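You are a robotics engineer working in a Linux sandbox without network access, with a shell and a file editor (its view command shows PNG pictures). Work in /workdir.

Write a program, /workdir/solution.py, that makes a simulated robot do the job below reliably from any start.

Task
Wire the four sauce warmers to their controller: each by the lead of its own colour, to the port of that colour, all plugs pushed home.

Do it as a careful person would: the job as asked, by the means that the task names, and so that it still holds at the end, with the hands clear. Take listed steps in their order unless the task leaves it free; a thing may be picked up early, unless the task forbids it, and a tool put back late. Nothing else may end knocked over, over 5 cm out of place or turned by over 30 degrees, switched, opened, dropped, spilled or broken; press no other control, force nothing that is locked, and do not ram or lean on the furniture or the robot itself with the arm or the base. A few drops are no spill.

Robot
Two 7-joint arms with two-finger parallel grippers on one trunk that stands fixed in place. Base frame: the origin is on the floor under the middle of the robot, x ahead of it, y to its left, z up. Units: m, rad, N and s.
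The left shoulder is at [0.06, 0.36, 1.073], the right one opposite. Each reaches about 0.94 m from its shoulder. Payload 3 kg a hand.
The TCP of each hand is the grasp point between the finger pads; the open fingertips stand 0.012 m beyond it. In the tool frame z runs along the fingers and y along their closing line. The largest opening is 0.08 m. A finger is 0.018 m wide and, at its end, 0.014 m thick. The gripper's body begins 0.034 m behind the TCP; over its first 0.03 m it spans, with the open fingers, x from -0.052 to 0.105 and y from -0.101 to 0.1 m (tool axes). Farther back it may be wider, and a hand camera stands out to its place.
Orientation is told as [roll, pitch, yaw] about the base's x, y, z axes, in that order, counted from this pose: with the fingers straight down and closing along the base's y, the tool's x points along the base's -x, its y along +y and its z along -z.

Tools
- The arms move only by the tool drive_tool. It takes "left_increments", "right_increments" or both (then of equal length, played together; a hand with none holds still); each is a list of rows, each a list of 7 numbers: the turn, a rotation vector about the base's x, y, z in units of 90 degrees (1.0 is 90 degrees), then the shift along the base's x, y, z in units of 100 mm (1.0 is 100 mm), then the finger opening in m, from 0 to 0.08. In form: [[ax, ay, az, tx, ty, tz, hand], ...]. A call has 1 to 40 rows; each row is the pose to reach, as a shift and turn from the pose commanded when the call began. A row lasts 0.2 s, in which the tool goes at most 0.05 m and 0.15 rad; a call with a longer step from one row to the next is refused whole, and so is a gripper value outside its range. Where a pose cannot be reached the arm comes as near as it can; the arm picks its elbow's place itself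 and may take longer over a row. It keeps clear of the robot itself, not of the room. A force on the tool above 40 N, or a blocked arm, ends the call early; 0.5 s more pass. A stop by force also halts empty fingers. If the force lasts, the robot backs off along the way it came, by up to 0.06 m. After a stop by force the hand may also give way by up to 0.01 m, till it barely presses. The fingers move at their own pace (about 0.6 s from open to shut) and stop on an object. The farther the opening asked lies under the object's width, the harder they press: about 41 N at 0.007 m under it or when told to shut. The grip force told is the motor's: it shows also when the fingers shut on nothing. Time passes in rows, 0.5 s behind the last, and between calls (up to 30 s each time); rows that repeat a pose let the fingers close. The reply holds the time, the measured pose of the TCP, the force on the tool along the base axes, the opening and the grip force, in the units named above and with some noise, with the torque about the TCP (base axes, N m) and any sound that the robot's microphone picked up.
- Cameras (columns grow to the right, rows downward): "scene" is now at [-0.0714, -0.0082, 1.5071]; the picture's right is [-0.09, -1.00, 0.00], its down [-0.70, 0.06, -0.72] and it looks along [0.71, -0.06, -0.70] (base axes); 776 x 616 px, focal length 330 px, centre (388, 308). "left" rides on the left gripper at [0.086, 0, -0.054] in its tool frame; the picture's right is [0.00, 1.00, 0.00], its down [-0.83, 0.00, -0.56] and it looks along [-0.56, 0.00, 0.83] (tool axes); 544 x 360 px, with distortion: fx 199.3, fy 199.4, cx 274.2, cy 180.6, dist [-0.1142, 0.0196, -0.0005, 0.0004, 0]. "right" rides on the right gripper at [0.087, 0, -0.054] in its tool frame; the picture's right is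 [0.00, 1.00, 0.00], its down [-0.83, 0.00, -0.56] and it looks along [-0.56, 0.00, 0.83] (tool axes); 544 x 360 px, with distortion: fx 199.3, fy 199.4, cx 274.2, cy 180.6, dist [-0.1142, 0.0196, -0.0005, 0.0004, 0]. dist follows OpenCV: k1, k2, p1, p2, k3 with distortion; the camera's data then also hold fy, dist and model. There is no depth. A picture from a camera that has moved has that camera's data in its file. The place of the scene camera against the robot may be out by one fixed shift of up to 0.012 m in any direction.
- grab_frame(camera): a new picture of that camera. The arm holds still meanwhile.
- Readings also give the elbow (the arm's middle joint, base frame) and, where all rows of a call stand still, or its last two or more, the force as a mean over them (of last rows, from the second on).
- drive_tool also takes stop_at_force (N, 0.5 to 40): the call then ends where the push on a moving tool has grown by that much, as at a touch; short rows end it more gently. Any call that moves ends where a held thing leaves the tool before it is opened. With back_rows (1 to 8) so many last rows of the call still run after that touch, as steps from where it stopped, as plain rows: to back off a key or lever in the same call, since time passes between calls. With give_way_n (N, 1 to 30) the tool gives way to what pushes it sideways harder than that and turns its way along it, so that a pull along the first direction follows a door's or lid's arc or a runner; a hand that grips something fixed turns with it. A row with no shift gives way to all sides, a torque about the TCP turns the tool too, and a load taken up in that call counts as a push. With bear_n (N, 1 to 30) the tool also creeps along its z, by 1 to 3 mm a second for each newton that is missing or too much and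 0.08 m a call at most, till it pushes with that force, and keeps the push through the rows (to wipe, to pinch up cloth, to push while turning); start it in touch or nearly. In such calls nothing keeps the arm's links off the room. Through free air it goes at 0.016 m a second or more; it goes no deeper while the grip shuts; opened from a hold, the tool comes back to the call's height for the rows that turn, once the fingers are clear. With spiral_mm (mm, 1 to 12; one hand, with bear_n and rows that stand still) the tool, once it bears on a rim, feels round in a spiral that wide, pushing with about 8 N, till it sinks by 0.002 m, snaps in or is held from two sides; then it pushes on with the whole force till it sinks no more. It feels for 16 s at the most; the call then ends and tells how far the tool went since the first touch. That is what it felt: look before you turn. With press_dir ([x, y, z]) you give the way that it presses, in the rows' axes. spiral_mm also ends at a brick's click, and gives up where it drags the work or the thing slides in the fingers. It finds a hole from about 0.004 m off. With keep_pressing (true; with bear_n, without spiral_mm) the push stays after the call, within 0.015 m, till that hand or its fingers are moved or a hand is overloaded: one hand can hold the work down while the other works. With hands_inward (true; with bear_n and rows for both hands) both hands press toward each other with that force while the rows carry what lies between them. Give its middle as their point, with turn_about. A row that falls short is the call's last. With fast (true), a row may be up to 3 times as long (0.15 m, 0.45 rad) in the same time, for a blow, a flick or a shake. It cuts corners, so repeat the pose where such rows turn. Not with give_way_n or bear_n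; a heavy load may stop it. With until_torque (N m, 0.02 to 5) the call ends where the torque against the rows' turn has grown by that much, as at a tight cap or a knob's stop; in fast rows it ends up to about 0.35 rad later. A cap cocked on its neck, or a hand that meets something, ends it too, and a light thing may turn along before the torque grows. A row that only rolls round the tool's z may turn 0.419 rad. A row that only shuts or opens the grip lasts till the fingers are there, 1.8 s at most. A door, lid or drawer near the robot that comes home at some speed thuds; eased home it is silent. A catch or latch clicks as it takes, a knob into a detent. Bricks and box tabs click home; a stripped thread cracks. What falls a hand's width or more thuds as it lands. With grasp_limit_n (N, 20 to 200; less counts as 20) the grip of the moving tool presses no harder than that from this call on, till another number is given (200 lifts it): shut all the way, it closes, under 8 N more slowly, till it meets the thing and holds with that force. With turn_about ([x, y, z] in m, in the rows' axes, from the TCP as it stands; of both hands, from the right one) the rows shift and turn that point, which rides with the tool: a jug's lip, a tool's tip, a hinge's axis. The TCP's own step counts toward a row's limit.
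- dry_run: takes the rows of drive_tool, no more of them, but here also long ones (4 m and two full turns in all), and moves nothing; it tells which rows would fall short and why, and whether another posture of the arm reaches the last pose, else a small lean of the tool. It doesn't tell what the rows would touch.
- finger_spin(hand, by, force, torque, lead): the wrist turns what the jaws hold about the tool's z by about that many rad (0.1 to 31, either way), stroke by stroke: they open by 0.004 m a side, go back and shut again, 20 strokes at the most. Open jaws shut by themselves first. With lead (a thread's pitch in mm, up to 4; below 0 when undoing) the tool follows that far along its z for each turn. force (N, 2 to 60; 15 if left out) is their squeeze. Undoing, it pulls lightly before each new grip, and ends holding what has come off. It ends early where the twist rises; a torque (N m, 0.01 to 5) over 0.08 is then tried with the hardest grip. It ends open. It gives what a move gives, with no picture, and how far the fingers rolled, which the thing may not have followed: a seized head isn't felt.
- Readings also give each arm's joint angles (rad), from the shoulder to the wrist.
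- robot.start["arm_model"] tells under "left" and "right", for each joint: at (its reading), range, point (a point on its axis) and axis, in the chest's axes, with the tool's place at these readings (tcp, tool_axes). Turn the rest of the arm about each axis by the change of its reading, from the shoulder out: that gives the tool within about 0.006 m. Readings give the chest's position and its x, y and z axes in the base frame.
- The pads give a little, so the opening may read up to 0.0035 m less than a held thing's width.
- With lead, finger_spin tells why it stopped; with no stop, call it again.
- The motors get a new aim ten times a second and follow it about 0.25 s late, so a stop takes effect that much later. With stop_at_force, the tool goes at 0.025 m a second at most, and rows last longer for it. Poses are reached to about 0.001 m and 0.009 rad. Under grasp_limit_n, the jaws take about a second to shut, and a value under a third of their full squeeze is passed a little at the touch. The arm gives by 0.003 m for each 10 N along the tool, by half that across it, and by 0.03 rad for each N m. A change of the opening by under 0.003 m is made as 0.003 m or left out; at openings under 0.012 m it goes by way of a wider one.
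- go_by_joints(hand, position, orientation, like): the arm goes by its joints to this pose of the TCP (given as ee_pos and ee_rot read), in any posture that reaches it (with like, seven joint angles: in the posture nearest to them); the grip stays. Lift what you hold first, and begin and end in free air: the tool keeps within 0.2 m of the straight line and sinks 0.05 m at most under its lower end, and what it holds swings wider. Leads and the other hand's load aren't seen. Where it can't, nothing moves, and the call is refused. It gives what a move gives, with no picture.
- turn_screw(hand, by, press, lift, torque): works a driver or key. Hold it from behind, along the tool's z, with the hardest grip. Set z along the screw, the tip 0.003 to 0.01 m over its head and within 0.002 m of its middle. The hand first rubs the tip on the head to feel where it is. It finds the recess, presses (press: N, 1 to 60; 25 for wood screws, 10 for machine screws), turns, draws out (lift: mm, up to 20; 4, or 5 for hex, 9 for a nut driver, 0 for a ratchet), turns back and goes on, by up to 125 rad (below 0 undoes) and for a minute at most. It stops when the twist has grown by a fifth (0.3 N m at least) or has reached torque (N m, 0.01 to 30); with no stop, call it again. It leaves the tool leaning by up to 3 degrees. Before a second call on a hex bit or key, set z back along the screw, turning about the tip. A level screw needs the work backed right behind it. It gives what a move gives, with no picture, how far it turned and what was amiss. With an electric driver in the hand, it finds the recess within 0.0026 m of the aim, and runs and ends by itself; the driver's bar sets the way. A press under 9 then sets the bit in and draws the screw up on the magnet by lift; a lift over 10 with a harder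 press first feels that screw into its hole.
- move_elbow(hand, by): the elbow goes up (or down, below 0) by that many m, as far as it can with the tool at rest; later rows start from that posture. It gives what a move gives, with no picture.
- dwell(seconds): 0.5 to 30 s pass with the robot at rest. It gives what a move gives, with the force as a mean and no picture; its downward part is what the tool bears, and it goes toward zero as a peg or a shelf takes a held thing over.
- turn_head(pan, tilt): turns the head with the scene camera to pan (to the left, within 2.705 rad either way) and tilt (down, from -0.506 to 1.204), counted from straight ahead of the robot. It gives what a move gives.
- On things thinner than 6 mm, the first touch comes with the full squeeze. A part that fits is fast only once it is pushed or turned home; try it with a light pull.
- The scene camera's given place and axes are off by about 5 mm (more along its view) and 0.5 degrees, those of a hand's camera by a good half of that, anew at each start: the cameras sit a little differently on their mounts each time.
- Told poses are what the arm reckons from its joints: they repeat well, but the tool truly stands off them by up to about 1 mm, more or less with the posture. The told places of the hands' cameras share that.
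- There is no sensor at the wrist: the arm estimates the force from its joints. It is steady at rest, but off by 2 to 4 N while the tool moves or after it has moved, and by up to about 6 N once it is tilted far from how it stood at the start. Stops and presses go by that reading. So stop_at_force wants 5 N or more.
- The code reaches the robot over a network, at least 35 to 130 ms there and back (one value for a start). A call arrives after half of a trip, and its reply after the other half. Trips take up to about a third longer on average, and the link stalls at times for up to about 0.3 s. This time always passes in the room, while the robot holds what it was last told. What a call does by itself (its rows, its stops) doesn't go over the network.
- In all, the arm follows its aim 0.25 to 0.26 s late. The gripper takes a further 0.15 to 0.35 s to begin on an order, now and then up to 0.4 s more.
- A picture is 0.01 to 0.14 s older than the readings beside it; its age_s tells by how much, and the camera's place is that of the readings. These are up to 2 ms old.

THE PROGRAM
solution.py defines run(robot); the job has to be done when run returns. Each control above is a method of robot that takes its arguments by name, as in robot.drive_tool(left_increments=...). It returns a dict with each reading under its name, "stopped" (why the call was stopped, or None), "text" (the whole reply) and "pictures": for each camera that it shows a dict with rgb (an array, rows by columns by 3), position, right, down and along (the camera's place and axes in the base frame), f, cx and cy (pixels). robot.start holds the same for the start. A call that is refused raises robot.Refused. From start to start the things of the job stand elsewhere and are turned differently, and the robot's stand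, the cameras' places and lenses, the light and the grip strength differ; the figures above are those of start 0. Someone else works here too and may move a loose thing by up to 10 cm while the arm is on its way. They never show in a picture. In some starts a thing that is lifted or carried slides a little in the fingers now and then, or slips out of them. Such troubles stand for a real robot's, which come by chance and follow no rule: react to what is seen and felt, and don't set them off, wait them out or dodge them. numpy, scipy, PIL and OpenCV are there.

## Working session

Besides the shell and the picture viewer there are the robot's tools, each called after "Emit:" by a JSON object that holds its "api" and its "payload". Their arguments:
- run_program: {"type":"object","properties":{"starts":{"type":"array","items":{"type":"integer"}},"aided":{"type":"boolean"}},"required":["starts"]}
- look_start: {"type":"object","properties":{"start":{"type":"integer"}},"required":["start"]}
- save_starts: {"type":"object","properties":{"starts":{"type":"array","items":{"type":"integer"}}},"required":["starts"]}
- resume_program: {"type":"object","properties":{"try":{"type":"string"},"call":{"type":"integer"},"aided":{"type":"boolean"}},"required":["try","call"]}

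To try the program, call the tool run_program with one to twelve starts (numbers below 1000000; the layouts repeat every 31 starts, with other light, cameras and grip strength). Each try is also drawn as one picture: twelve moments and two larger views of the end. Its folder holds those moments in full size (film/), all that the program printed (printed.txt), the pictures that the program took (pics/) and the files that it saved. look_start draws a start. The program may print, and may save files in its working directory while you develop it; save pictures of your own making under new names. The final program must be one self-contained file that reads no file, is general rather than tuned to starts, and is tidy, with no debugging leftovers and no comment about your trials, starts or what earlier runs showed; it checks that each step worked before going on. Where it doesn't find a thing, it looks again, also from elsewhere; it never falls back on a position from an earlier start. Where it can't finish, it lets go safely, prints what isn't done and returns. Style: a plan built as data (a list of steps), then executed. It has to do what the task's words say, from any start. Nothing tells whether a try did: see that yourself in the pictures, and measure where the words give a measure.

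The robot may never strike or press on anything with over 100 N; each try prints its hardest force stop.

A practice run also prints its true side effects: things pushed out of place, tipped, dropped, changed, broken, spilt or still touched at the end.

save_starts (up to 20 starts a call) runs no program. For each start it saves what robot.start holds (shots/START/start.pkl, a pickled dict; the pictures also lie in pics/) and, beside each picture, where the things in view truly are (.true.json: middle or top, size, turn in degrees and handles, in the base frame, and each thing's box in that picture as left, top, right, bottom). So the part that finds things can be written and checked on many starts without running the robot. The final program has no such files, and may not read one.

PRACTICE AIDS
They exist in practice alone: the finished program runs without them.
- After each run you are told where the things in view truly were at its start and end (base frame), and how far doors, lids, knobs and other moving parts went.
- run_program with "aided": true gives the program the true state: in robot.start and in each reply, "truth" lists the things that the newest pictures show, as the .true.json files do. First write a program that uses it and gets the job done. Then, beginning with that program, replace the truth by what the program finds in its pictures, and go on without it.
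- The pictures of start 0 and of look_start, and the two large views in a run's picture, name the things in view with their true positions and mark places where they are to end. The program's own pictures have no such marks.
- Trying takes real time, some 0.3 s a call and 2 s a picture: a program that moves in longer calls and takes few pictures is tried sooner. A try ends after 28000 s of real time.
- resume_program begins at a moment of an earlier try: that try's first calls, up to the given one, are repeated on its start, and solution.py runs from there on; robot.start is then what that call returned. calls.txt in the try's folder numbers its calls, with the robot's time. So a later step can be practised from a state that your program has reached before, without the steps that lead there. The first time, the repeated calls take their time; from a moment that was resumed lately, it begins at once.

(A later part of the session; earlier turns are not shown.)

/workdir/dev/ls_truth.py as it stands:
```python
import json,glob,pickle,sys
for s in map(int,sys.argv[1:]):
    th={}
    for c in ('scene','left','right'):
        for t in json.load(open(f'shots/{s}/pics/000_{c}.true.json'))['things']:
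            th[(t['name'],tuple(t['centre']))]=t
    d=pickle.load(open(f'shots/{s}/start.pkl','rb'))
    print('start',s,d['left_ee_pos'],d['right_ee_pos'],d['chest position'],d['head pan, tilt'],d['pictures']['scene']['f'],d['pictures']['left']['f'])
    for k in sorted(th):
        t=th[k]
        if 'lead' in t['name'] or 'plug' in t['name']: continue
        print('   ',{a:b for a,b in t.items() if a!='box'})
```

View /workdir/dev/a.png

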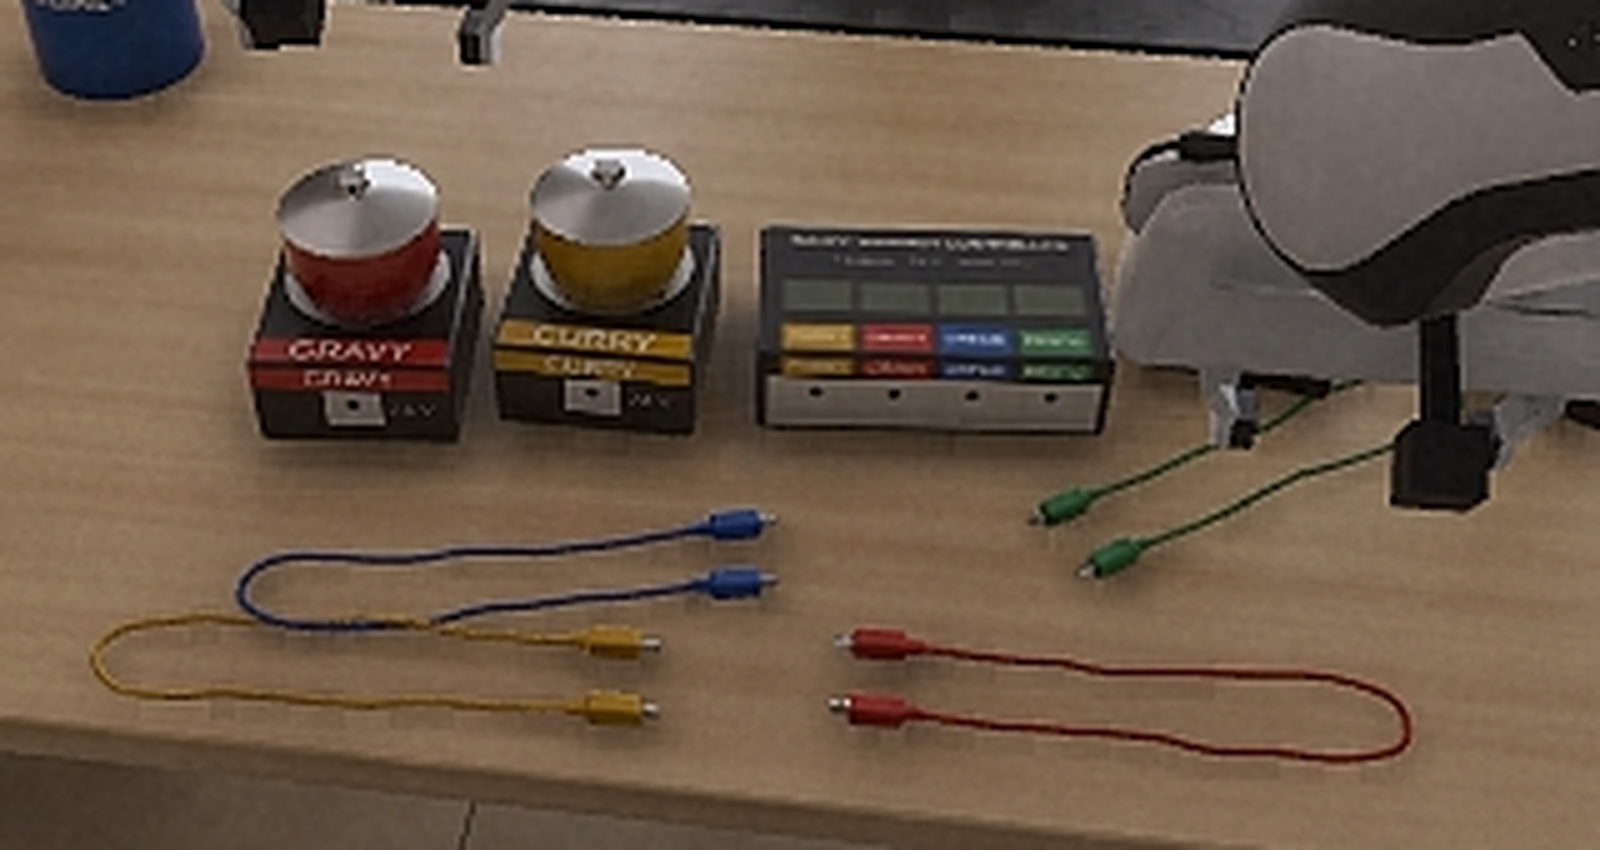

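View /workdir/dev/b.png

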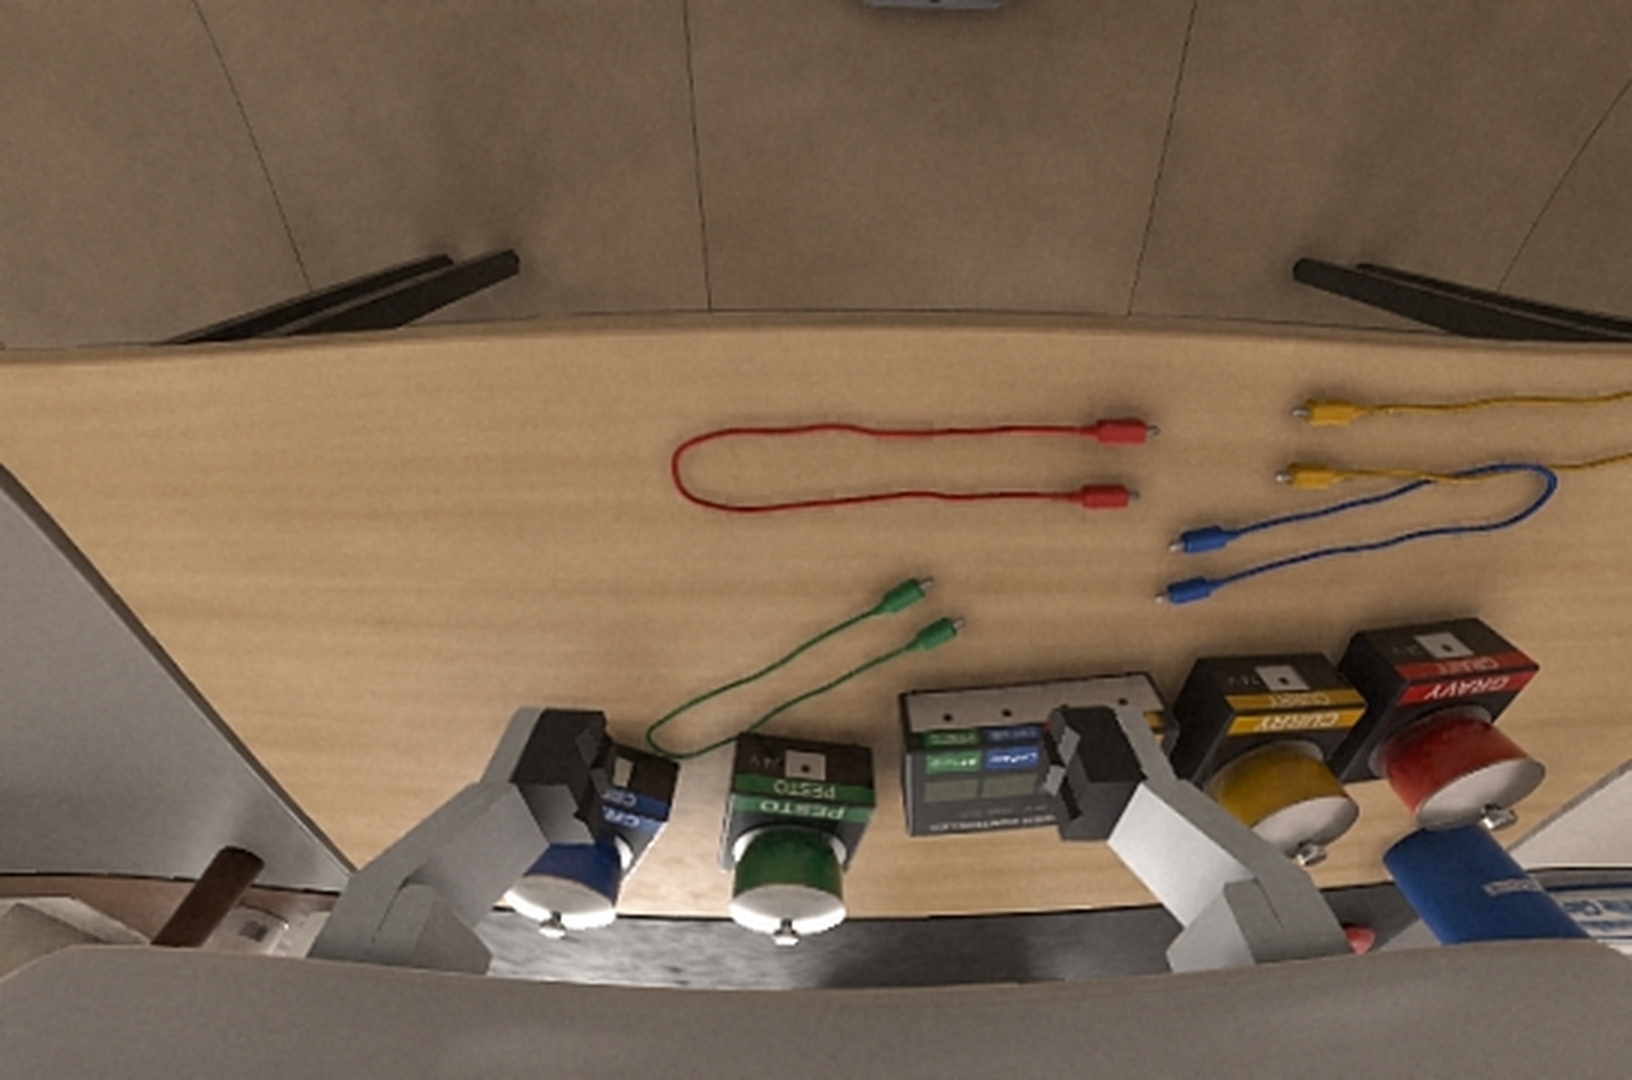

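Emit:
{"api": "save_starts", "payload": {"starts": [20,21,22,23,24,25,26,27,28,29,30]}}

```text
shots/20: start.pkl, pics/000_scene.true.json, pics/000_right.true.json, pics/000_left.true.json
shots/21: start.pkl, pics/000_scene.true.json, pics/000_right.true.json, pics/000_left.true.json
shots/22: start.pkl, pics/000_scene.true.json, pics/000_right.true.json, pics/000_left.true.json
shots/23: start.pkl, pics/000_scene.true.json, pics/000_right.true.json, pics/000_left.true.json
shots/24: start.pkl, pics/000_scene.true.json, pics/000_right.true.json, pics/000_left.true.json
shots/25: start.pkl, pics/000_scene.true.json, pics/000_right.true.json, pics/000_left.true.json
shots/26: start.pkl, pics/000_scene.true.json, pics/000_right.true.json, pics/000_left.true.json
shots/27: start.pkl, pics/000_scene.true.json, pics/000_right.true.json, pics/000_left.true.json
shots/28: start.pkl, pics/000_scene.true.json, pics/000_right.true.json, pics/000_left.true.json
shots/29: start.pkl, pics/000_scene.true.json, pics/000_right.true.json, pics/000_left.true.json
shots/30: start.pkl, pics/000_scene.true.json, pics/000_right.true.json, pics/000_left.true.json
```

```bash
cd /workdir; cat > dev/top.py <<'E'
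import pickle,numpy as np,cv2,sys
def proj(p,P):
    d=P-p['position']; x=d@p['right']; y=d@p['down']; z=d@p['along']
    a,b=x/z,y/z
    if 'dist' in p:
        k1,k2,p1,p2,k3=p['dist']; r2=a*a+b*b; f=1+k1*r2+k2*r2*r2+k3*r2**3
        a,b=a*f+2*p1*a*b+p2*(r2+2*a*a), b*f+p1*(r2+2*b*b)+2*p2*a*b
    return np.stack([p['f']*a+p['cx'],p.get('fy',p['f'])*b+p['cy']],-1)
def top(p,z=0.745,res=0.0018):
    X,Y=np.meshgrid(np.arange(1.05,0.42,-res),np.arange(0.7,-0.7,-res),indexing='ij')
    uv=proj(p,np.stack([X,Y,X*0+z],-1)).astype(np.float32)
    return cv2.remap(p['rgb'],uv[...,0],uv[...,1],cv2.INTER_CUBIC)
if __name__=='__main__':
  for k in range(4):
    ims=[]
    for s in range(k*8,k*8+8):
        try: d=pickle.load(open(f'shots/{s}/start.pkl','rb'))
        except: ims.append(ims[-1]*0); continue
        im=top(d['pictures']['scene']); cv2.putText(im,str(s),(5,25),0,0.9,(255,255,0),2); ims.append(im)
    cv2.imwrite(f'dev/m{k}.png',np.vstack([np.hstack(ims[i:i+2]) for i in range(0,8,2)])[...,::-1])
E
sleep 5; python3 dev/top.py; python3 dev/ls_truth.py $(seq 20 30)
```

```text
start 20 [0.5975, 0.3529, 1.0034] [0.5698, -0.2147, 1.0066] [0.0001, -0.0, 1.0729] [0.026, 0.88] 402.1 199.3
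    {'name': 'cream warmer', 'centre': [0.808, -0.294, 0.808], 'size': [0.115, 0.13, 0.136], 'yaw': -98.0, 'tilt': 0, 'foot_top_z': [0.74, 0.876]}
    {'name': 'curry warmer', 'centre': [0.867, 0.229, 0.808], 'size': [0.115, 0.13, 0.136], 'yaw': -85.0, 'tilt': 0, 'foot_top_z': [0.74, 0.876]}
    {'name': 'gravy warmer', 'centre': [0.833, 0.402, 0.808], 'size': [0.115, 0.13, 0.136], 'yaw': -67.0, 'tilt': 0, 'foot_top_z': [0.74, 0.876]}
    {'name': 'pesto warmer', 'centre': [0.864, -0.139, 0.808], 'size': [0.115, 0.13, 0.136], 'yaw': -98.0, 'tilt': 0, 'foot_top_z': [0.74, 0.876]}
start 21 [0.5555, 0.2038, 1.0343] [0.4997, -0.2091, 1.0693] [0.0002, -0.0, 1.0731] [0.112, 0.768] 381.4 199.3
    {'name': 'curry warmer', 'centre': [0.835, 0.184, 0.808], 'size': [0.115, 0.13, 0.136], 'yaw': -88.0, 'tilt': 0, 'foot_top_z': [0.74, 0.876]}
    {'name': 'gravy warmer', 'centre': [0.825, 0.336, 0.808], 'size': [0.115, 0.13, 0.136], 'yaw': -92.0, 'tilt': 0, 'foot_top_z': [0.74, 0.876]}
    {'name': 'pesto warmer', 'centre': [0.805, -0.183, 0.808], 'size': [0.115, 0.13, 0.136], 'yaw': -87.0, 'tilt': 0, 'foot_top_z': [0.74, 0.876]}
    {'name': 'warmer controller', 'centre': [0.839, -0.002, 0.771], 'size': [0.2, 0.12, 0.062], 'yaw': -95.0, 'tilt': 0, 'foot_top_z': [0.74, 0.802]}
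start 22 [0.5837, 0.2946, 1.0688] [0.5528, -0.2871, 1.1033] [0.0001, 0.0, 1.073] [0.063, 0.757] 293.7 199.3
    {'name': 'curry warmer', 'centre': [0.812, 0.175, 0.808], 'size': [0.115, 0.13, 0.136], 'yaw': -83.0, 'tilt': 0, 'foot_top_z': [0.74, 0.876]}
    {'name': 'gravy warmer', 'centre': [0.783, 0.328, 0.808], 'size': [0.115, 0.13, 0.136], 'yaw': -85.0, 'tilt': 0, 'foot_top_z': [0.74, 0.876]}
    {'name': 'pesto warmer', 'centre': [0.806, -0.193, 0.808], 'size': [0.115, 0.13, 0.136], 'yaw': -95.0, 'tilt': 0, 'foot_top_z': [0.74, 0.876]}
start 23 [0.6443, 0.2623, 1.044] [0.4692, -0.2453, 1.0115] [0.0, 0.0, 1.0731] [0.059, 0.792] 309.8 199.3
    {'name': 'cream warmer', 'centre': [0.8, -0.327, 0.808], 'size': [0.115, 0.13, 0.136], 'yaw': -83.0, 'tilt': 0, 'foot_top_z': [0.74, 0.876]}
    {'name': 'curry warmer', 'centre': [0.77, 0.185, 0.808], 'size': [0.115, 0.13, 0.136], 'yaw': -86.0, 'tilt': 0, 'foot_top_z': [0.74, 0.876]}
    {'name': 'gravy warmer', 'centre': [0.791, 0.345, 0.808], 'size': [0.115, 0.13, 0.136], 'yaw': -68.0, 'tilt': 0, 'foot_top_z': [0.74, 0.876]}
    {'name': 'warmer controller', 'centre': [0.779, 0.003, 0.771], 'size': [0.2, 0.12, 0.062], 'yaw': -90.0, 'tilt': 0, 'foot_top_z': [0.74, 0.802]}
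start 24 [0.5497, 0.2369, 1.0348] [0.5786, -0.178, 1.0094] [-0.0001, -0.0001, 1.073] [0.045, 0.757] 337.5 199.3
    {'name': 'curry warmer', 'centre': [0.86, 0.24, 0.808], 'size': [0.115, 0.13, 0.136], 'yaw': -90.0, 'tilt': 0, 'foot_top_z': [0.74, 0.876]}
    {'name': 'gravy warmer', 'centre': [0.84, 0.382, 0.808], 'size': [0.115, 0.13, 0.136], 'yaw': -85.0, 'tilt': 0, 'foot_top_z': [0.74, 0.876]}
    {'name': 'pesto warmer', 'centre': [0.85, -0.126, 0.808], 'size': [0.115, 0.13, 0.136], 'yaw': -83.0, 'tilt': 0, 'foot_top_z': [0.74, 0.876]}
    {'name': 'warmer controller', 'centre': [0.832, 0.06, 0.771], 'size': [0.2, 0.12, 0.062], 'yaw': -84.0, 'tilt': 0, 'foot_top_z': [0.74, 0.802]}
start 25 [0.503, 0.2324, 1.0926] [0.5791, -0.1593, 1.049] [0.0, -0.0001, 1.073] [0.103, 0.778] 305.0 199.3
    {'name': 'cream warmer', 'centre': [0.814, -0.294, 0.808], 'size': [0.115, 0.13, 0.136], 'yaw': -103.0, 'tilt': 0, 'foot_top_z': [0.74, 0.876]}
    {'name': 'curry warmer', 'centre': [0.829, 0.232, 0.808], 'size': [0.115, 0.13, 0.136], 'yaw': -92.0, 'tilt': 0, 'foot_top_z': [0.74, 0.876]}
    {'name': 'pesto warmer', 'centre': [0.807, -0.138, 0.808], 'size': [0.115, 0.13, 0.136], 'yaw': -94.0, 'tilt': 0, 'foot_top_z': [0.74, 0.876]}
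    {'name': 'warmer controller', 'centre': [0.808, 0.045, 0.771], 'size': [0.2, 0.12, 0.062], 'yaw': -95.0, 'tilt': 0, 'foot_top_z': [0.74, 0.802]}
start 26 [0.52, 0.176, 1.0169] [0.6393, -0.2827, 1.0743] [0.0001, -0.0001, 1.073] [0.051, 0.679] 398.3 199.3
    {'name': 'cream warmer', 'centre': [0.92, -0.315, 0.808], 'size': [0.115, 0.13, 0.136], 'yaw': -95.0, 'tilt': 0, 'foot_top_z': [0.74, 0.876]}
    {'name': 'curry warmer', 'centre': [0.789, 0.19, 0.808], 'size': [0.115, 0.13, 0.136], 'yaw': -97.0, 'tilt': 0, 'foot_top_z': [0.74, 0.876]}
    {'name': 'pesto warmer', 'centre': [0.762, -0.19, 0.808], 'size': [0.115, 0.13, 0.136], 'yaw': -94.0, 'tilt': 0, 'foot_top_z': [0.74, 0.876]}
    {'name': 'warmer controller', 'centre': [0.773, 0.007, 0.771], 'size': [0.2, 0.12, 0.062], 'yaw': -87.0, 'tilt': 0, 'foot_top_z': [0.74, 0.802]}
start 27 [0.5336, 0.2051, 1.1095] [0.606, -0.2071, 1.014] [0.0001, 0.0001, 1.073] [0.054, 0.82] 320.6 199.3
    {'name': 'cream warmer', 'centre': [0.829, -0.318, 0.808], 'size': [0.115, 0.13, 0.136], 'yaw': -87.0, 'tilt': 0, 'foot_top_z': [0.74, 0.876]}
    {'name': 'curry warmer', 'centre': [0.77, 0.19, 0.808], 'size': [0.115, 0.13, 0.136], 'yaw': -94.0, 'tilt': 0, 'foot_top_z': [0.74, 0.876]}
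    {'name': 'pesto warmer', 'centre': [0.786, -0.179, 0.808], 'size': [0.115, 0.13, 0.136], 'yaw': -89.0, 'tilt': 0, 'foot_top_z': [0.74, 0.876]}
    {'name': 'warmer controller', 'centre': [0.775, -0.001, 0.771], 'size': [0.2, 0.12, 0.062], 'yaw': -86.0, 'tilt': 0, 'foot_top_z': [0.74, 0.802]}
start 28 [0.4999, 0.1179, 1.0307] [0.4978, -0.2563, 1.0079] [0.0001, 0.0001, 1.0729] [-0.024, 0.686] 314.4 199.3
    {'name': 'pesto warmer', 'centre': [0.825, -0.241, 0.808], 'size': [0.115, 0.13, 0.136], 'yaw': -97.0, 'tilt': 0, 'foot_top_z': [0.74, 0.876]}
start 29 [0.6026, 0.1916, 1.087] [0.4579, -0.2871, 1.056] [0.0002, -0.0001, 1.073] [-0.204, 0.63] 377.7 199.3
    {'name': 'curry warmer', 'centre': [0.792, 0.132, 0.808], 'size': [0.115, 0.13, 0.136], 'yaw': -90.0, 'tilt': 0, 'foot_top_z': [0.74, 0.876]}
    {'name': 'gravy warmer', 'centre': [0.838, 0.293, 0.808], 'size': [0.115, 0.13, 0.136], 'yaw': -79.0, 'tilt': 0, 'foot_top_z': [0.74, 0.876]}
    {'name': 'warmer controller', 'centre': [0.804, -0.045, 0.771], 'size': [0.2, 0.12, 0.062], 'yaw': -90.0, 'tilt': 0, 'foot_top_z': [0.74, 0.802]}
start 30 [0.5396, 0.2922, 1.0638] [0.5894, -0.1582, 1.0544] [0.0001, -0.0001, 1.0729] [0.171, 0.792] 383.7 199.3
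    {'name': 'cream warmer', 'centre': [0.857, -0.286, 0.808], 'size': [0.115, 0.13, 0.136], 'yaw': -96.0, 'tilt': 0, 'foot_top_z': [0.74, 0.876]}
    {'name': 'curry warmer', 'centre': [0.857, 0.235, 0.808], 'size': [0.115, 0.13, 0.136], 'yaw': -93.0, 'tilt': 0, 'foot_top_z': [0.74, 0.876]}
    {'name': 'pesto warmer', 'centre': [0.809, -0.132, 0.808], 'size': [0.115, 0.13, 0.136], 'yaw': -91.0, 'tilt': 0, 'foot_top_z': [0.74, 0.876]}
    {'name': 'warmer controller', 'centre': [0.832, 0.051, 0.771], 'size': [0.2, 0.12, 0.062], 'yaw': -94.0, 'tilt': 0, 'foot_top_z': [0.74, 0.802]}
```

```bash
cd /workdir; ls dev shots
```

```text
dev:
a.png
b.png
ls_truth.py
m0.png
m1.png
m2.png
m3.png
top.py

shots:
0
1
10
11
12
13
14
15
16
17
18
19
2
20
21
22
23
24
25
26
27
28
29
3
30
4
5
6
7
8
9
```

View /workdir/dev/m0.png

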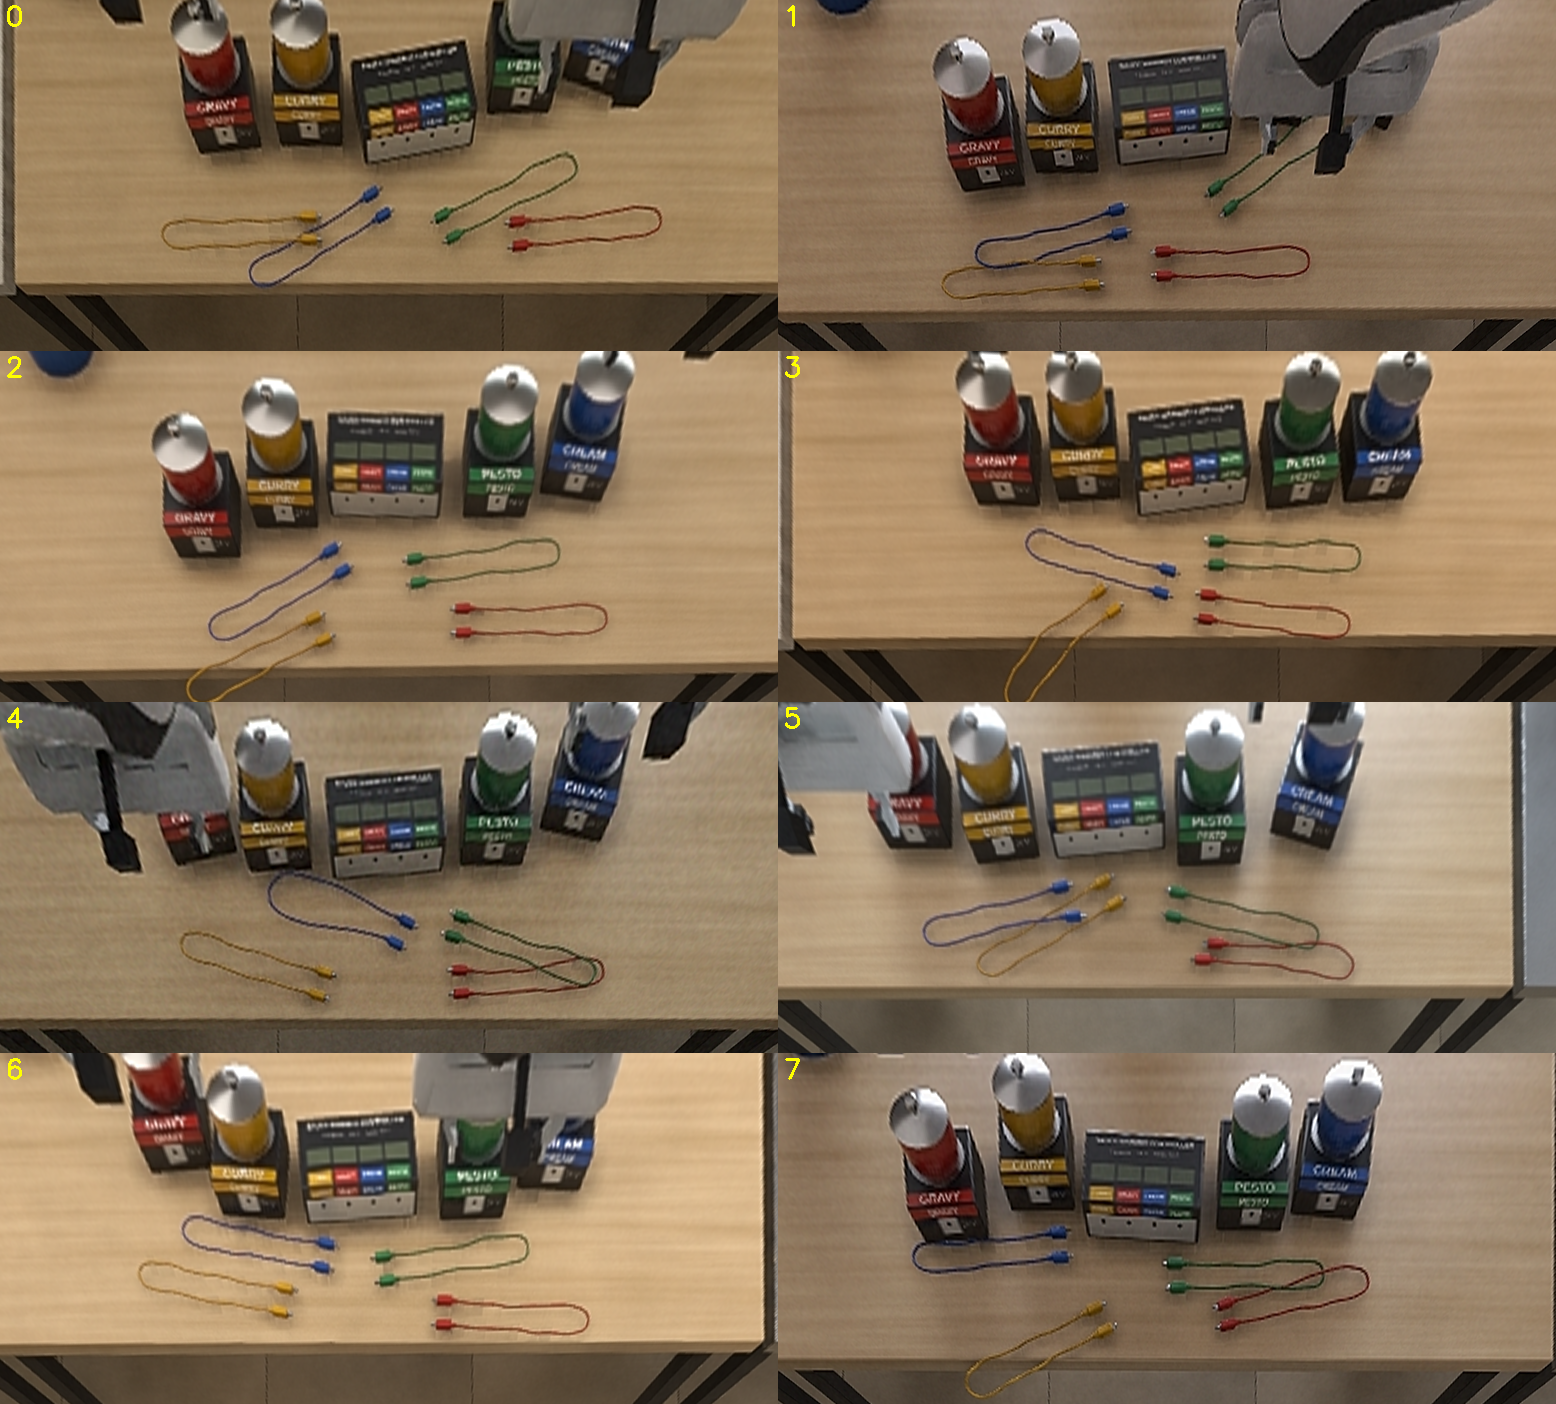

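View /workdir/dev/m1.png

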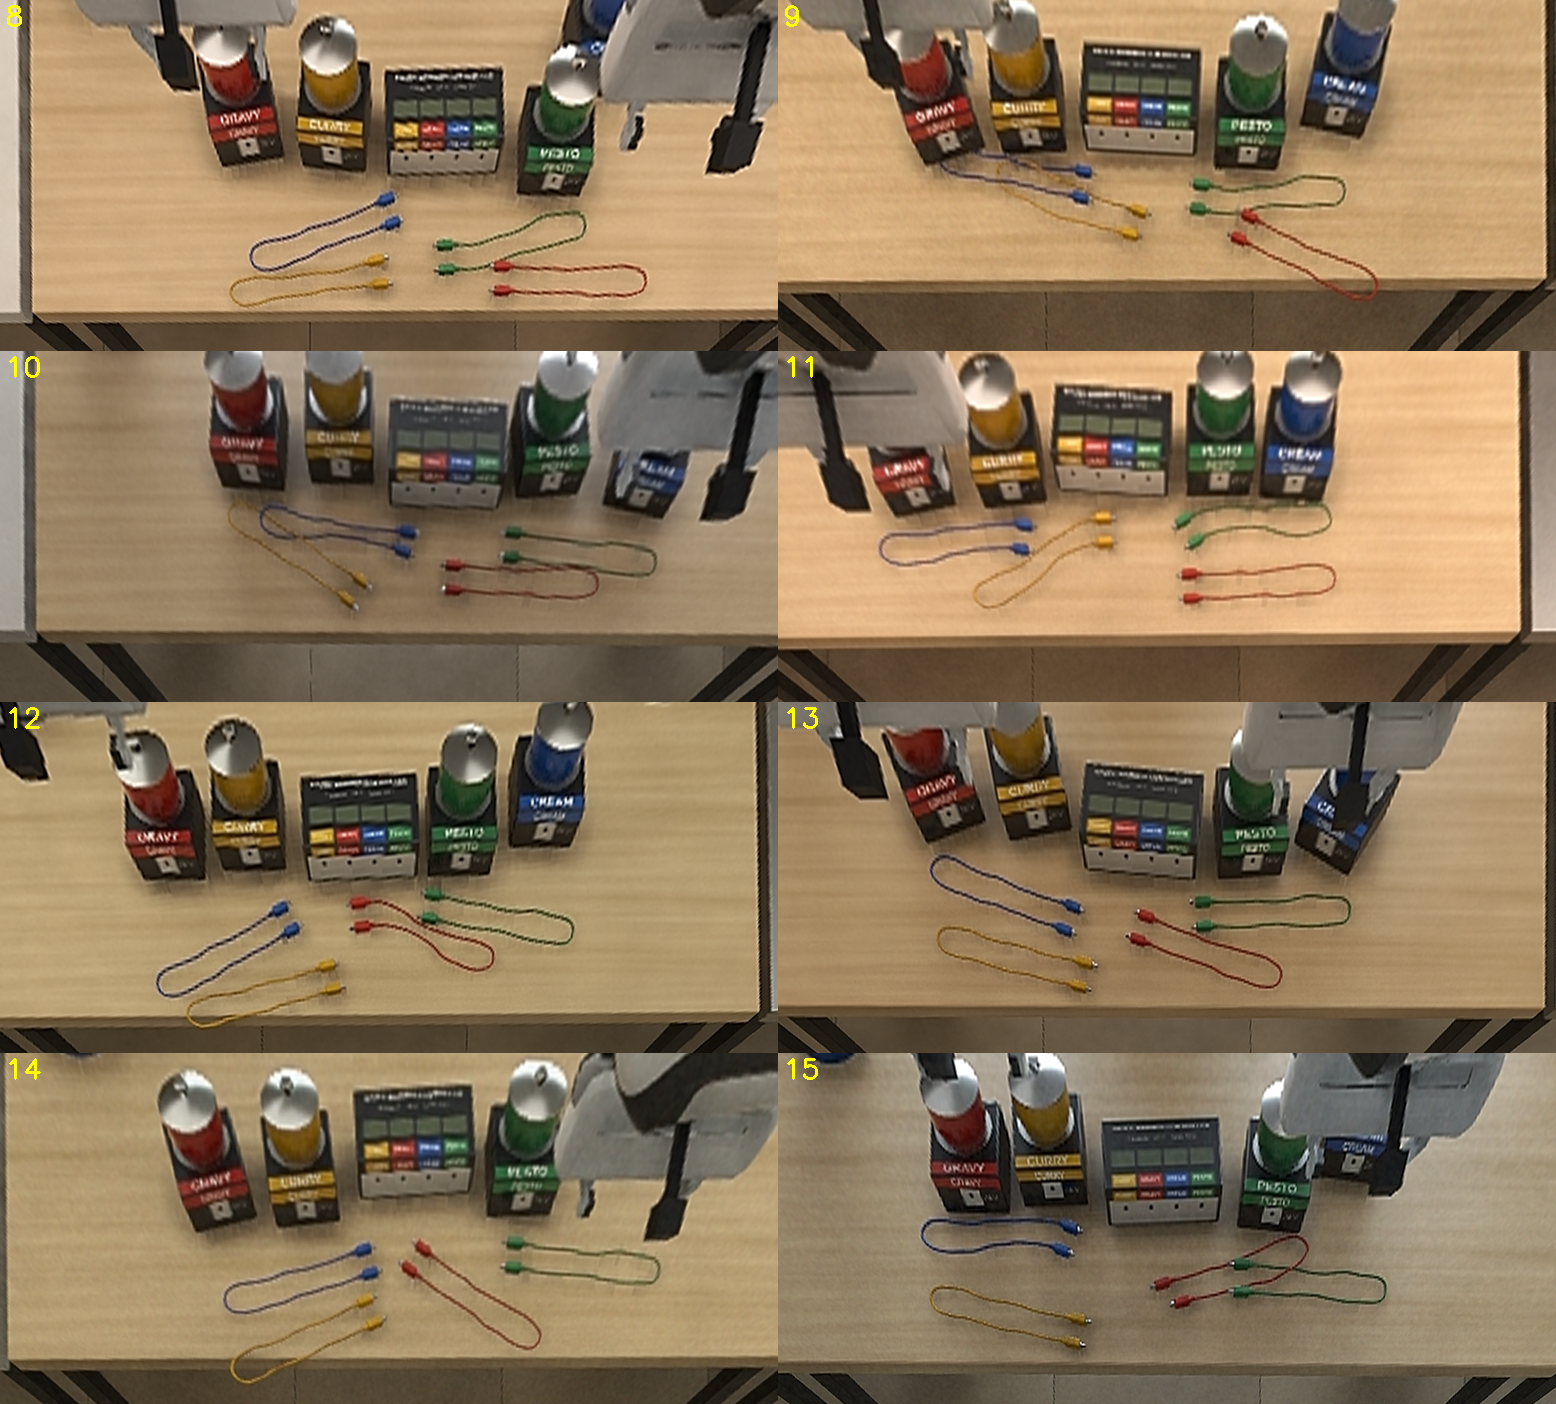

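```bash
cd /workdir; python3 dev/top.py; python3 - <<'E'
from PIL import Image
a=Image.open('dev/m2.png');b=Image.open('dev/m3.png')
im=Image.new('RGB',(a.width*2,a.height));im.paste(a,(0,0));im.paste(b,(a.width,0));im.resize((2000,int(2000*a.height/a.width/2)),Image.LANCZOS).save('dev/a.png')
E
```

```text
(no output)
```

View /workdir/dev/a.png

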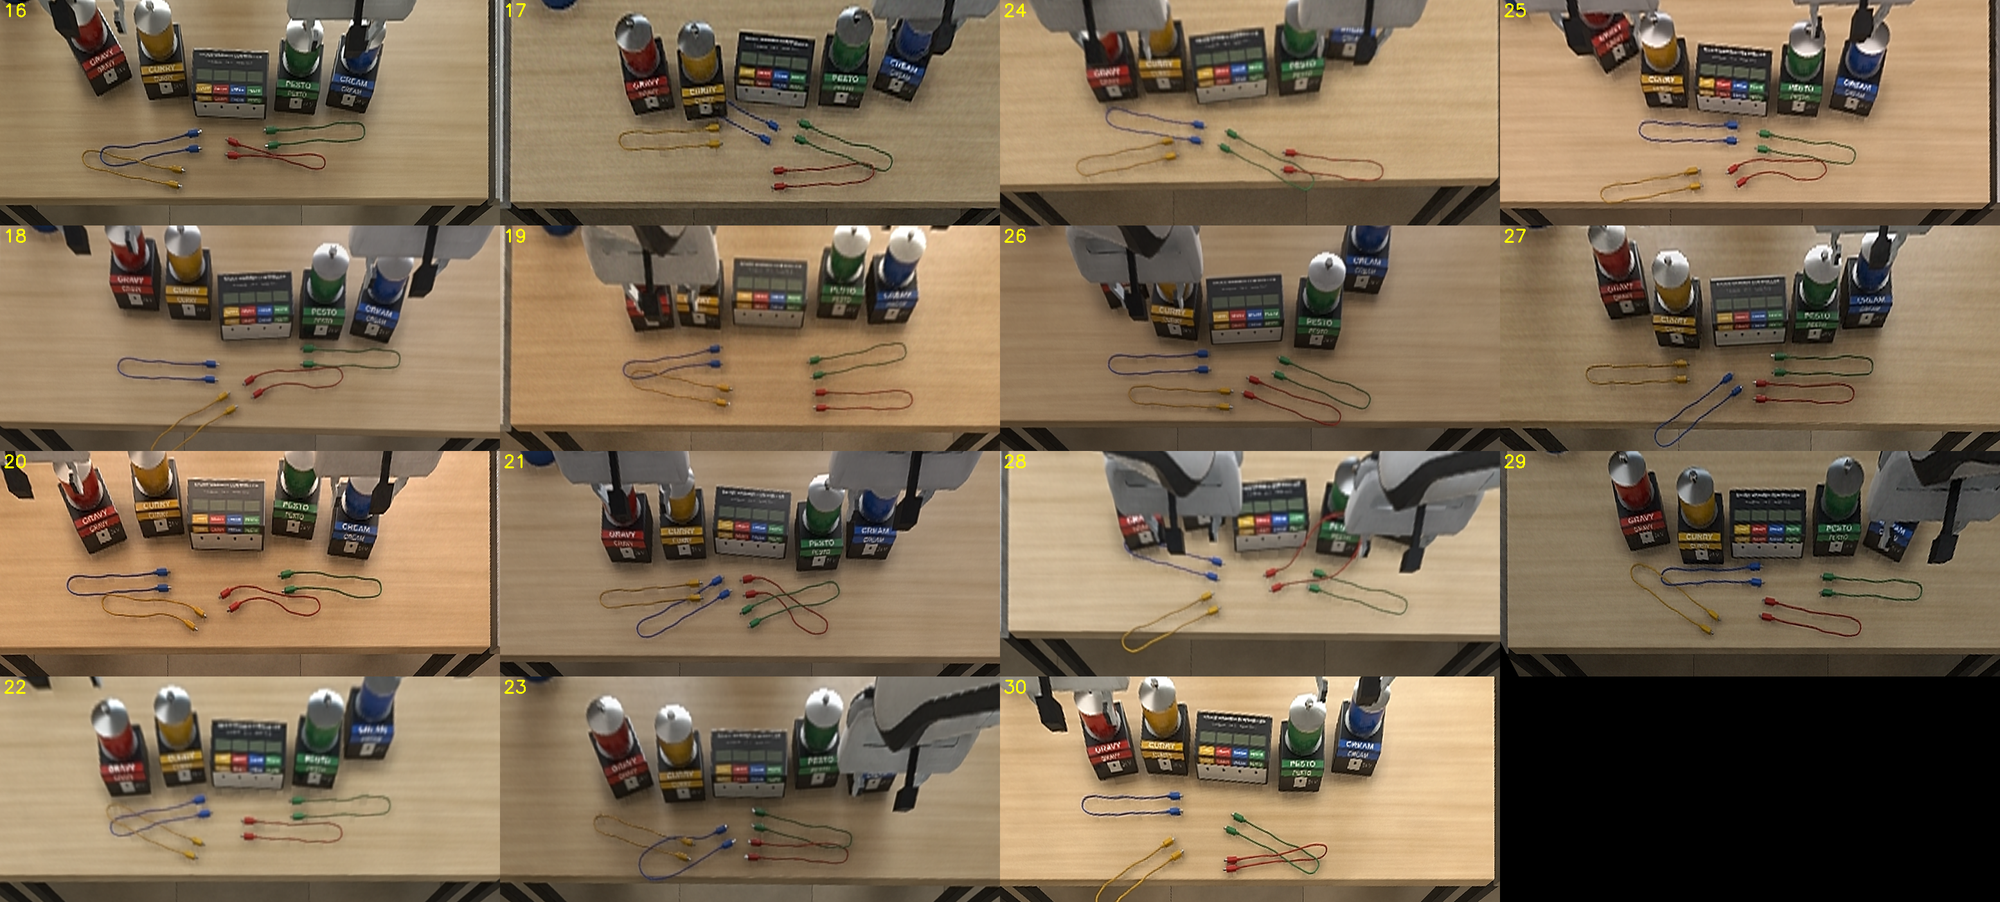

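```bash
cd /workdir; cat > dev/base.py <<'E'
import math, time, pickle
import numpy as np, cv2
from scipy.spatial.transform import Rotation as Rot
R0=np.diag([-1.,1,-1])
def rot_of(rpy): return Rot.from_euler('xyz',rpy).as_matrix()@R0
def tool(yaw,tilt=0.,roll=0.): return rot_of([roll,-tilt,yaw])
class Bot:
    def __init__(s,robot):
        s.r=robot; s.last=robot.start; s.grip={'left':.08,'right':.08}; s.n=0; s.log=[]
    def pose(s,h): return np.array(s.last[h+'_ee_pos']),rot_of(s.last[h+'_ee_rot'])
    def take(s,rep):
        s.last={**s.last,**rep}; return rep
    def rows(s,h,p,R=None,grip=None,step=.04,turn=.12,hold=0):
        p0,Ra=s.pose(h)
        if grip is not None: s.grip[h]=grip
        d=np.array(p)-p0; w=np.zeros(3) if R is None else Rot.from_matrix(R@Ra.T).as_rotvec()
        n=max(1,math.ceil(np.linalg.norm(d)/step),math.ceil(np.linalg.norm(w)/turn))
        rows=[[*(w*k/n/(math.pi/2)),*(d*k/n/.1),s.grip[h]] for k in range(1,n+1)]
        return [[float(v) for v in r] for r in rows+[rows[-1]]*hold]
    def move(s,h,p,R=None,grip=None,step=.04,turn=.12,hold=0,**kw):
        t=time.time()
        rep=s.take(s.r.drive_tool(**{h+'_increments':s.rows(h,p,R,grip,step,turn,hold)},**kw))
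        s.show(h,rep,t,p); return rep
    def rel(s,h,d,n=1,grip=None,hold=0,**kw):
        t=time.time()
        if grip is not None: s.grip[h]=grip
        rows=[[0,0,0,*[float(v) for v in np.array(d)*k/n/.1],s.grip[h]] for k in range(1,n+1)]
        rep=s.take(s.r.drive_tool(**{h+'_increments':rows+[rows[-1]]*hold},**kw)); s.show(h,rep,t); return rep
    def show(s,h,rep,t,p=None):
        extra=[l for l in rep['text'].split('\n') if not l.startswith(('left_','right_','clock','chest','head'))]
        print(f"[{rep['clock']:.1f} real {time.time()-t:.1f}] {h}",rep[h+'_ee_pos'],rep[h+'_ee_rot'],'F',rep[h+'_wrist_force'],'T',rep[h+'_wrist_torque'],'op',rep[h+'_opening'],rep[h+'_grip_force'],'' if p is None else 'err %s'%np.round((np.array(rep[h+'_ee_pos'])-p)*1000,1),rep['stopped'],extra,list(rep.get('pictures',{})))
    def pic(s,cam,name=None):
        t=time.time()
        rep=s.take(s.r.grab_frame(camera=cam)); p=rep['pictures'][cam]
        s.n+=1
        pickle.dump({**rep,'cam':cam},open(f'p{s.n:03d}_{name or ""}_{cam}.pkl','wb'))
        print('pic',s.n,name,cam,'real %.1f'%(time.time()-t),rep['clock'])
        return p
A=np.array
E
cat > dev/e1.py <<'E'
def run(robot):
    import os; print(os.getcwd()); 
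    b=Bot(robot)
    th=robot.start['truth']; print(type(th)); 
    for t in th: print(t)
    plugs=[A(t['centre']) for t in th if t['name']=='green plug']
    h='right'
    b.move('left',[.5,.35,1.0],tool(0))
    # pesto warmer at .831,-.195 ; controller about .81,0
    for p,t in [([.68,-.195,.86],0),([.70,-.195,.80],0),([.70,-.195,.78],.25),([.72,-.195,.775],0),([.68,-.195,.86],0),([.66,0,.86],0),([.69,0,.79],0),([.69,-.04,.78],.25),([.66,-.04,.88],0)]:
        b.move(h,p,tool(0,t)); b.pic(h,'box')
    c=plugs[0]
    b.move(h,[c[0],c[1],.86],tool(math.pi/2),grip=.08); b.pic(h,'plug')
    b.move(h,[c[0],c[1],.79],tool(math.pi/2)); b.pic(h,'plug')
    b.move(h,[c[0],c[1]+.04,.78],tool(math.pi/2)); b.pic(h,'plug')
    b.move(h,[c[0],c[1],.78],tool(math.pi/2),grip=.024,hold=3); b.pic(h,'plug')
    b.move(h,[c[0],c[1],.775],tool(0),grip=.08,hold=3); b.pic(h,'plug')
    b.move(h,[c[0]+.05,c[1],.775],tool(0),grip=.08); b.pic(h,'plug')
    b.move(h,[c[0],c[1],.78],tool(math.pi/2),grip=.024,hold=3)
    b.pic('scene','s')
E
cat > dev/mk.sh <<'E'
#!/bin/bash
cd /workdir; cat "$@" > solution.py; python3 -m py_compile solution.py
E
chmod +x dev/mk.sh; dev/mk.sh dev/base.py dev/e1.py
```

```text
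(no output)
```

Emit:
{"api": "run_program", "payload": {"starts": [2], "aided": true}}

```text
start 2: the program crashed; ended at 4 s after 3 calls; force stops 0; side effects: none; picture: runs/004_start2/film.png
truly, at the start (base frame, m): red lead middle [0.58, -0.286, 0.742]; red plug middle [0.555, -0.137, 0.746], turned -74.0 degrees; red plug middle [0.599, -0.137, 0.746], turned 5.0 degrees; yellow lead middle [0.504, 0.263, 0.739]; yellow plug middle [0.545, 0.118, 0.746], turned -135.0 degrees; yellow plug middle [0.585, 0.136, 0.746], turned -154.0 degrees; green lead middle [0.692, -0.2, 0.742]; green plug middle [0.648, -0.056, 0.746], turned -147.0 degrees; green plug middle [0.692, -0.049, 0.746], turned 8.0 degrees; blue lead middle [0.617, 0.224, 0.742]; blue plug middle [0.67, 0.083, 0.746], turned -139.0 degrees; blue plug middle [0.709, 0.104, 0.746], turned 0.0 degrees; gravy warmer middle [0.764, 0.326, 0.808], turned -90.0 degrees; curry warmer middle [0.817, 0.183, 0.808], turned -91.0 degrees; pesto warmer middle [0.831, -0.195, 0.808], turned -90.0 degrees; cream warmer middle [0.864, -0.344, 0.808], turned -99.0 degrees
truly, at the end (base frame, m): red lead middle [0.58, -0.286, 0.742]; red plug middle [0.555, -0.137, 0.746], turned -74.0 degrees; red plug middle [0.599, -0.137, 0.746], turned 5.0 degrees; yellow lead middle [0.504, 0.263, 0.739]; yellow plug middle [0.545, 0.118, 0.746], turned -135.0 degrees; yellow plug middle [0.585, 0.136, 0.746], turned -154.0 degrees; green lead middle [0.692, -0.2, 0.742]; green plug middle [0.648, -0.056, 0.746], turned -147.0 degrees; green plug middle [0.692, -0.049, 0.746], turned 8.0 degrees; blue lead middle [0.617, 0.224, 0.742]; blue plug middle [0.67, 0.083, 0.746], turned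 -139.0 degrees; blue plug middle [0.709, 0.104, 0.746], turned 0.0 degrees; pesto warmer middle [0.831, -0.195, 0.808], turned -90.0 degrees; cream warmer middle [0.864, -0.344, 0.808], turned -99.0 degrees; warmer controller middle [0.83, 0.003, 0.771], turned -92.0 degrees; gravy warmer middle [0.764, 0.326, 0.808], turned -90.0 degrees
753]}
{'name': 'green lead', 'centre': [0.692, -0.2, 0.742], 'corners': [[0.651, -0.077, 0.746], [0.687, -0.309, 0.742], [0.724, -0.306, 0.742], [0.695, -0.071, 0.746]], 'top_z': 0.746}
{'name': 'green plug', 'centre': [0.648, -0.056, 0.746], 'size': [0.013, 0.013, 0.048], 'yaw': -147.0, 'tilt': 90, 'foot_top_z': [0.74, 0.753]}
{'name': 'green plug', 'centre': [0.692, -0.049, 0.746], 'size': [0.013, 0.013, 0.048], 'yaw': 8.0, 'tilt': 90, 'foot_top_z': [0.74, 0.753]}
{'name': 'blue lead', 'centre': [0.617, 0.224, 0.742], 'corners': [[0.553, 0.315, 0.742], [0.66, 0.102, 0.746], [0.698, 0.123, 0.746], [0.583, 0.328, 0.742]], 'top_z': 0.746}
{'name': 'blue plug', 'centre': [0.67, 0.083, 0.746], 'size': [0.013, 0.013, 0.048], 'yaw': -139.0, 'tilt': 90, 'foot_top_z': [0.74, 0.753]}
{'name': 'blue plug', 'centre': [0.709, 0.104, 0.746], 'size': [0.013, 0.013, 0.048], 'yaw': 0.0, 'tilt': 90, 'foot_top_z': [0.74, 0.753]}
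{'name': 'gravy warmer', 'centre': [0.764, 0.326, 0.808], 'size': [0.115, 0.13, 0.136], 'yaw': -90.0, 'tilt': 0, 'foot_top_z': [0.74, 0.876]}
{'name': 'curry warmer', 'centre': [0.817, 0.183, 0.808], 'size': [0.115, 0.13, 0.136], 'yaw': -91.0, 'tilt': 0, 'foot_top_z': [0.74, 0.876]}
{'name': 'pesto warmer', 'centre': [0.831, -0.195, 0.808], 'size': [0.115, 0.13, 0.136], 'yaw': -90.0, 'tilt': 0, 'foot_top_z': [0.74, 0.876]}
{'name': 'cream warmer', 'centre': [0.864, -0.344, 0.808], 'size': [0.115, 0.13, 0.136], 'yaw': -99.0, 'tilt': 0, 'foot_top_z': [0.74, 0.876]}
[1.8 real 1.1] left [0.4996, 0.3496, 1.0] [-0.002, -0.004, 0.0] F [1.6, -1.8, -1.0] T [0.36, 0.2, -0.1] op 0.0801 0.2 err [-0.4 -0.4  0. ] None ["left joints allow a turn about the tool's z of: [3.84, -2.094]"] []
[3.7 real 1.1] right [0.6794, -0.1944, 0.8606] [-0.002, 0.0, 0.0] F [1.0, -1.0, 0.3] T [-0.13, 0.2, -0.03] op 0.0801 0.0 err [-0.6  0.6  0.6] None ["right joints allow a turn about the tool's z of: [2.269, -4.363]"] []
Traceback (most recent call last):
  File "solution.py", line 50, in run
    b.move(h,p,tool(0,t)); b.pic(h,'box')
                           ~~~~~^^^^^^^^^
  File "solution.py", line 37, in pic
    print('pic',s.n,name,cam,'real %.1f'%(time.time()-t),rep['clock'])
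                                                         ~~~^^^^^^^^^
KeyError: 'clock'
```

```bash
cd /workdir; sed -i "s/,rep\['clock'\])\$/,list(rep))/; s/pickle.dump({\*\*rep,'cam':cam}/pickle.dump({**s.last,'cam':cam}/" dev/base.py; sed -i '/for t in th: print/d' dev/e1.py; tail -8 dev/base.py; dev/mk.sh dev/base.py dev/e1.py
```

```text
    def pic(s,cam,name=None):
        t=time.time()
        rep=s.take(s.r.grab_frame(camera=cam)); p=rep['pictures'][cam]
        s.n+=1
        pickle.dump({**s.last,'cam':cam},open(f'p{s.n:03d}_{name or ""}_{cam}.pkl','wb'))
        print('pic',s.n,name,cam,'real %.1f'%(time.time()-t),list(rep))
        return p
A=np.array
```

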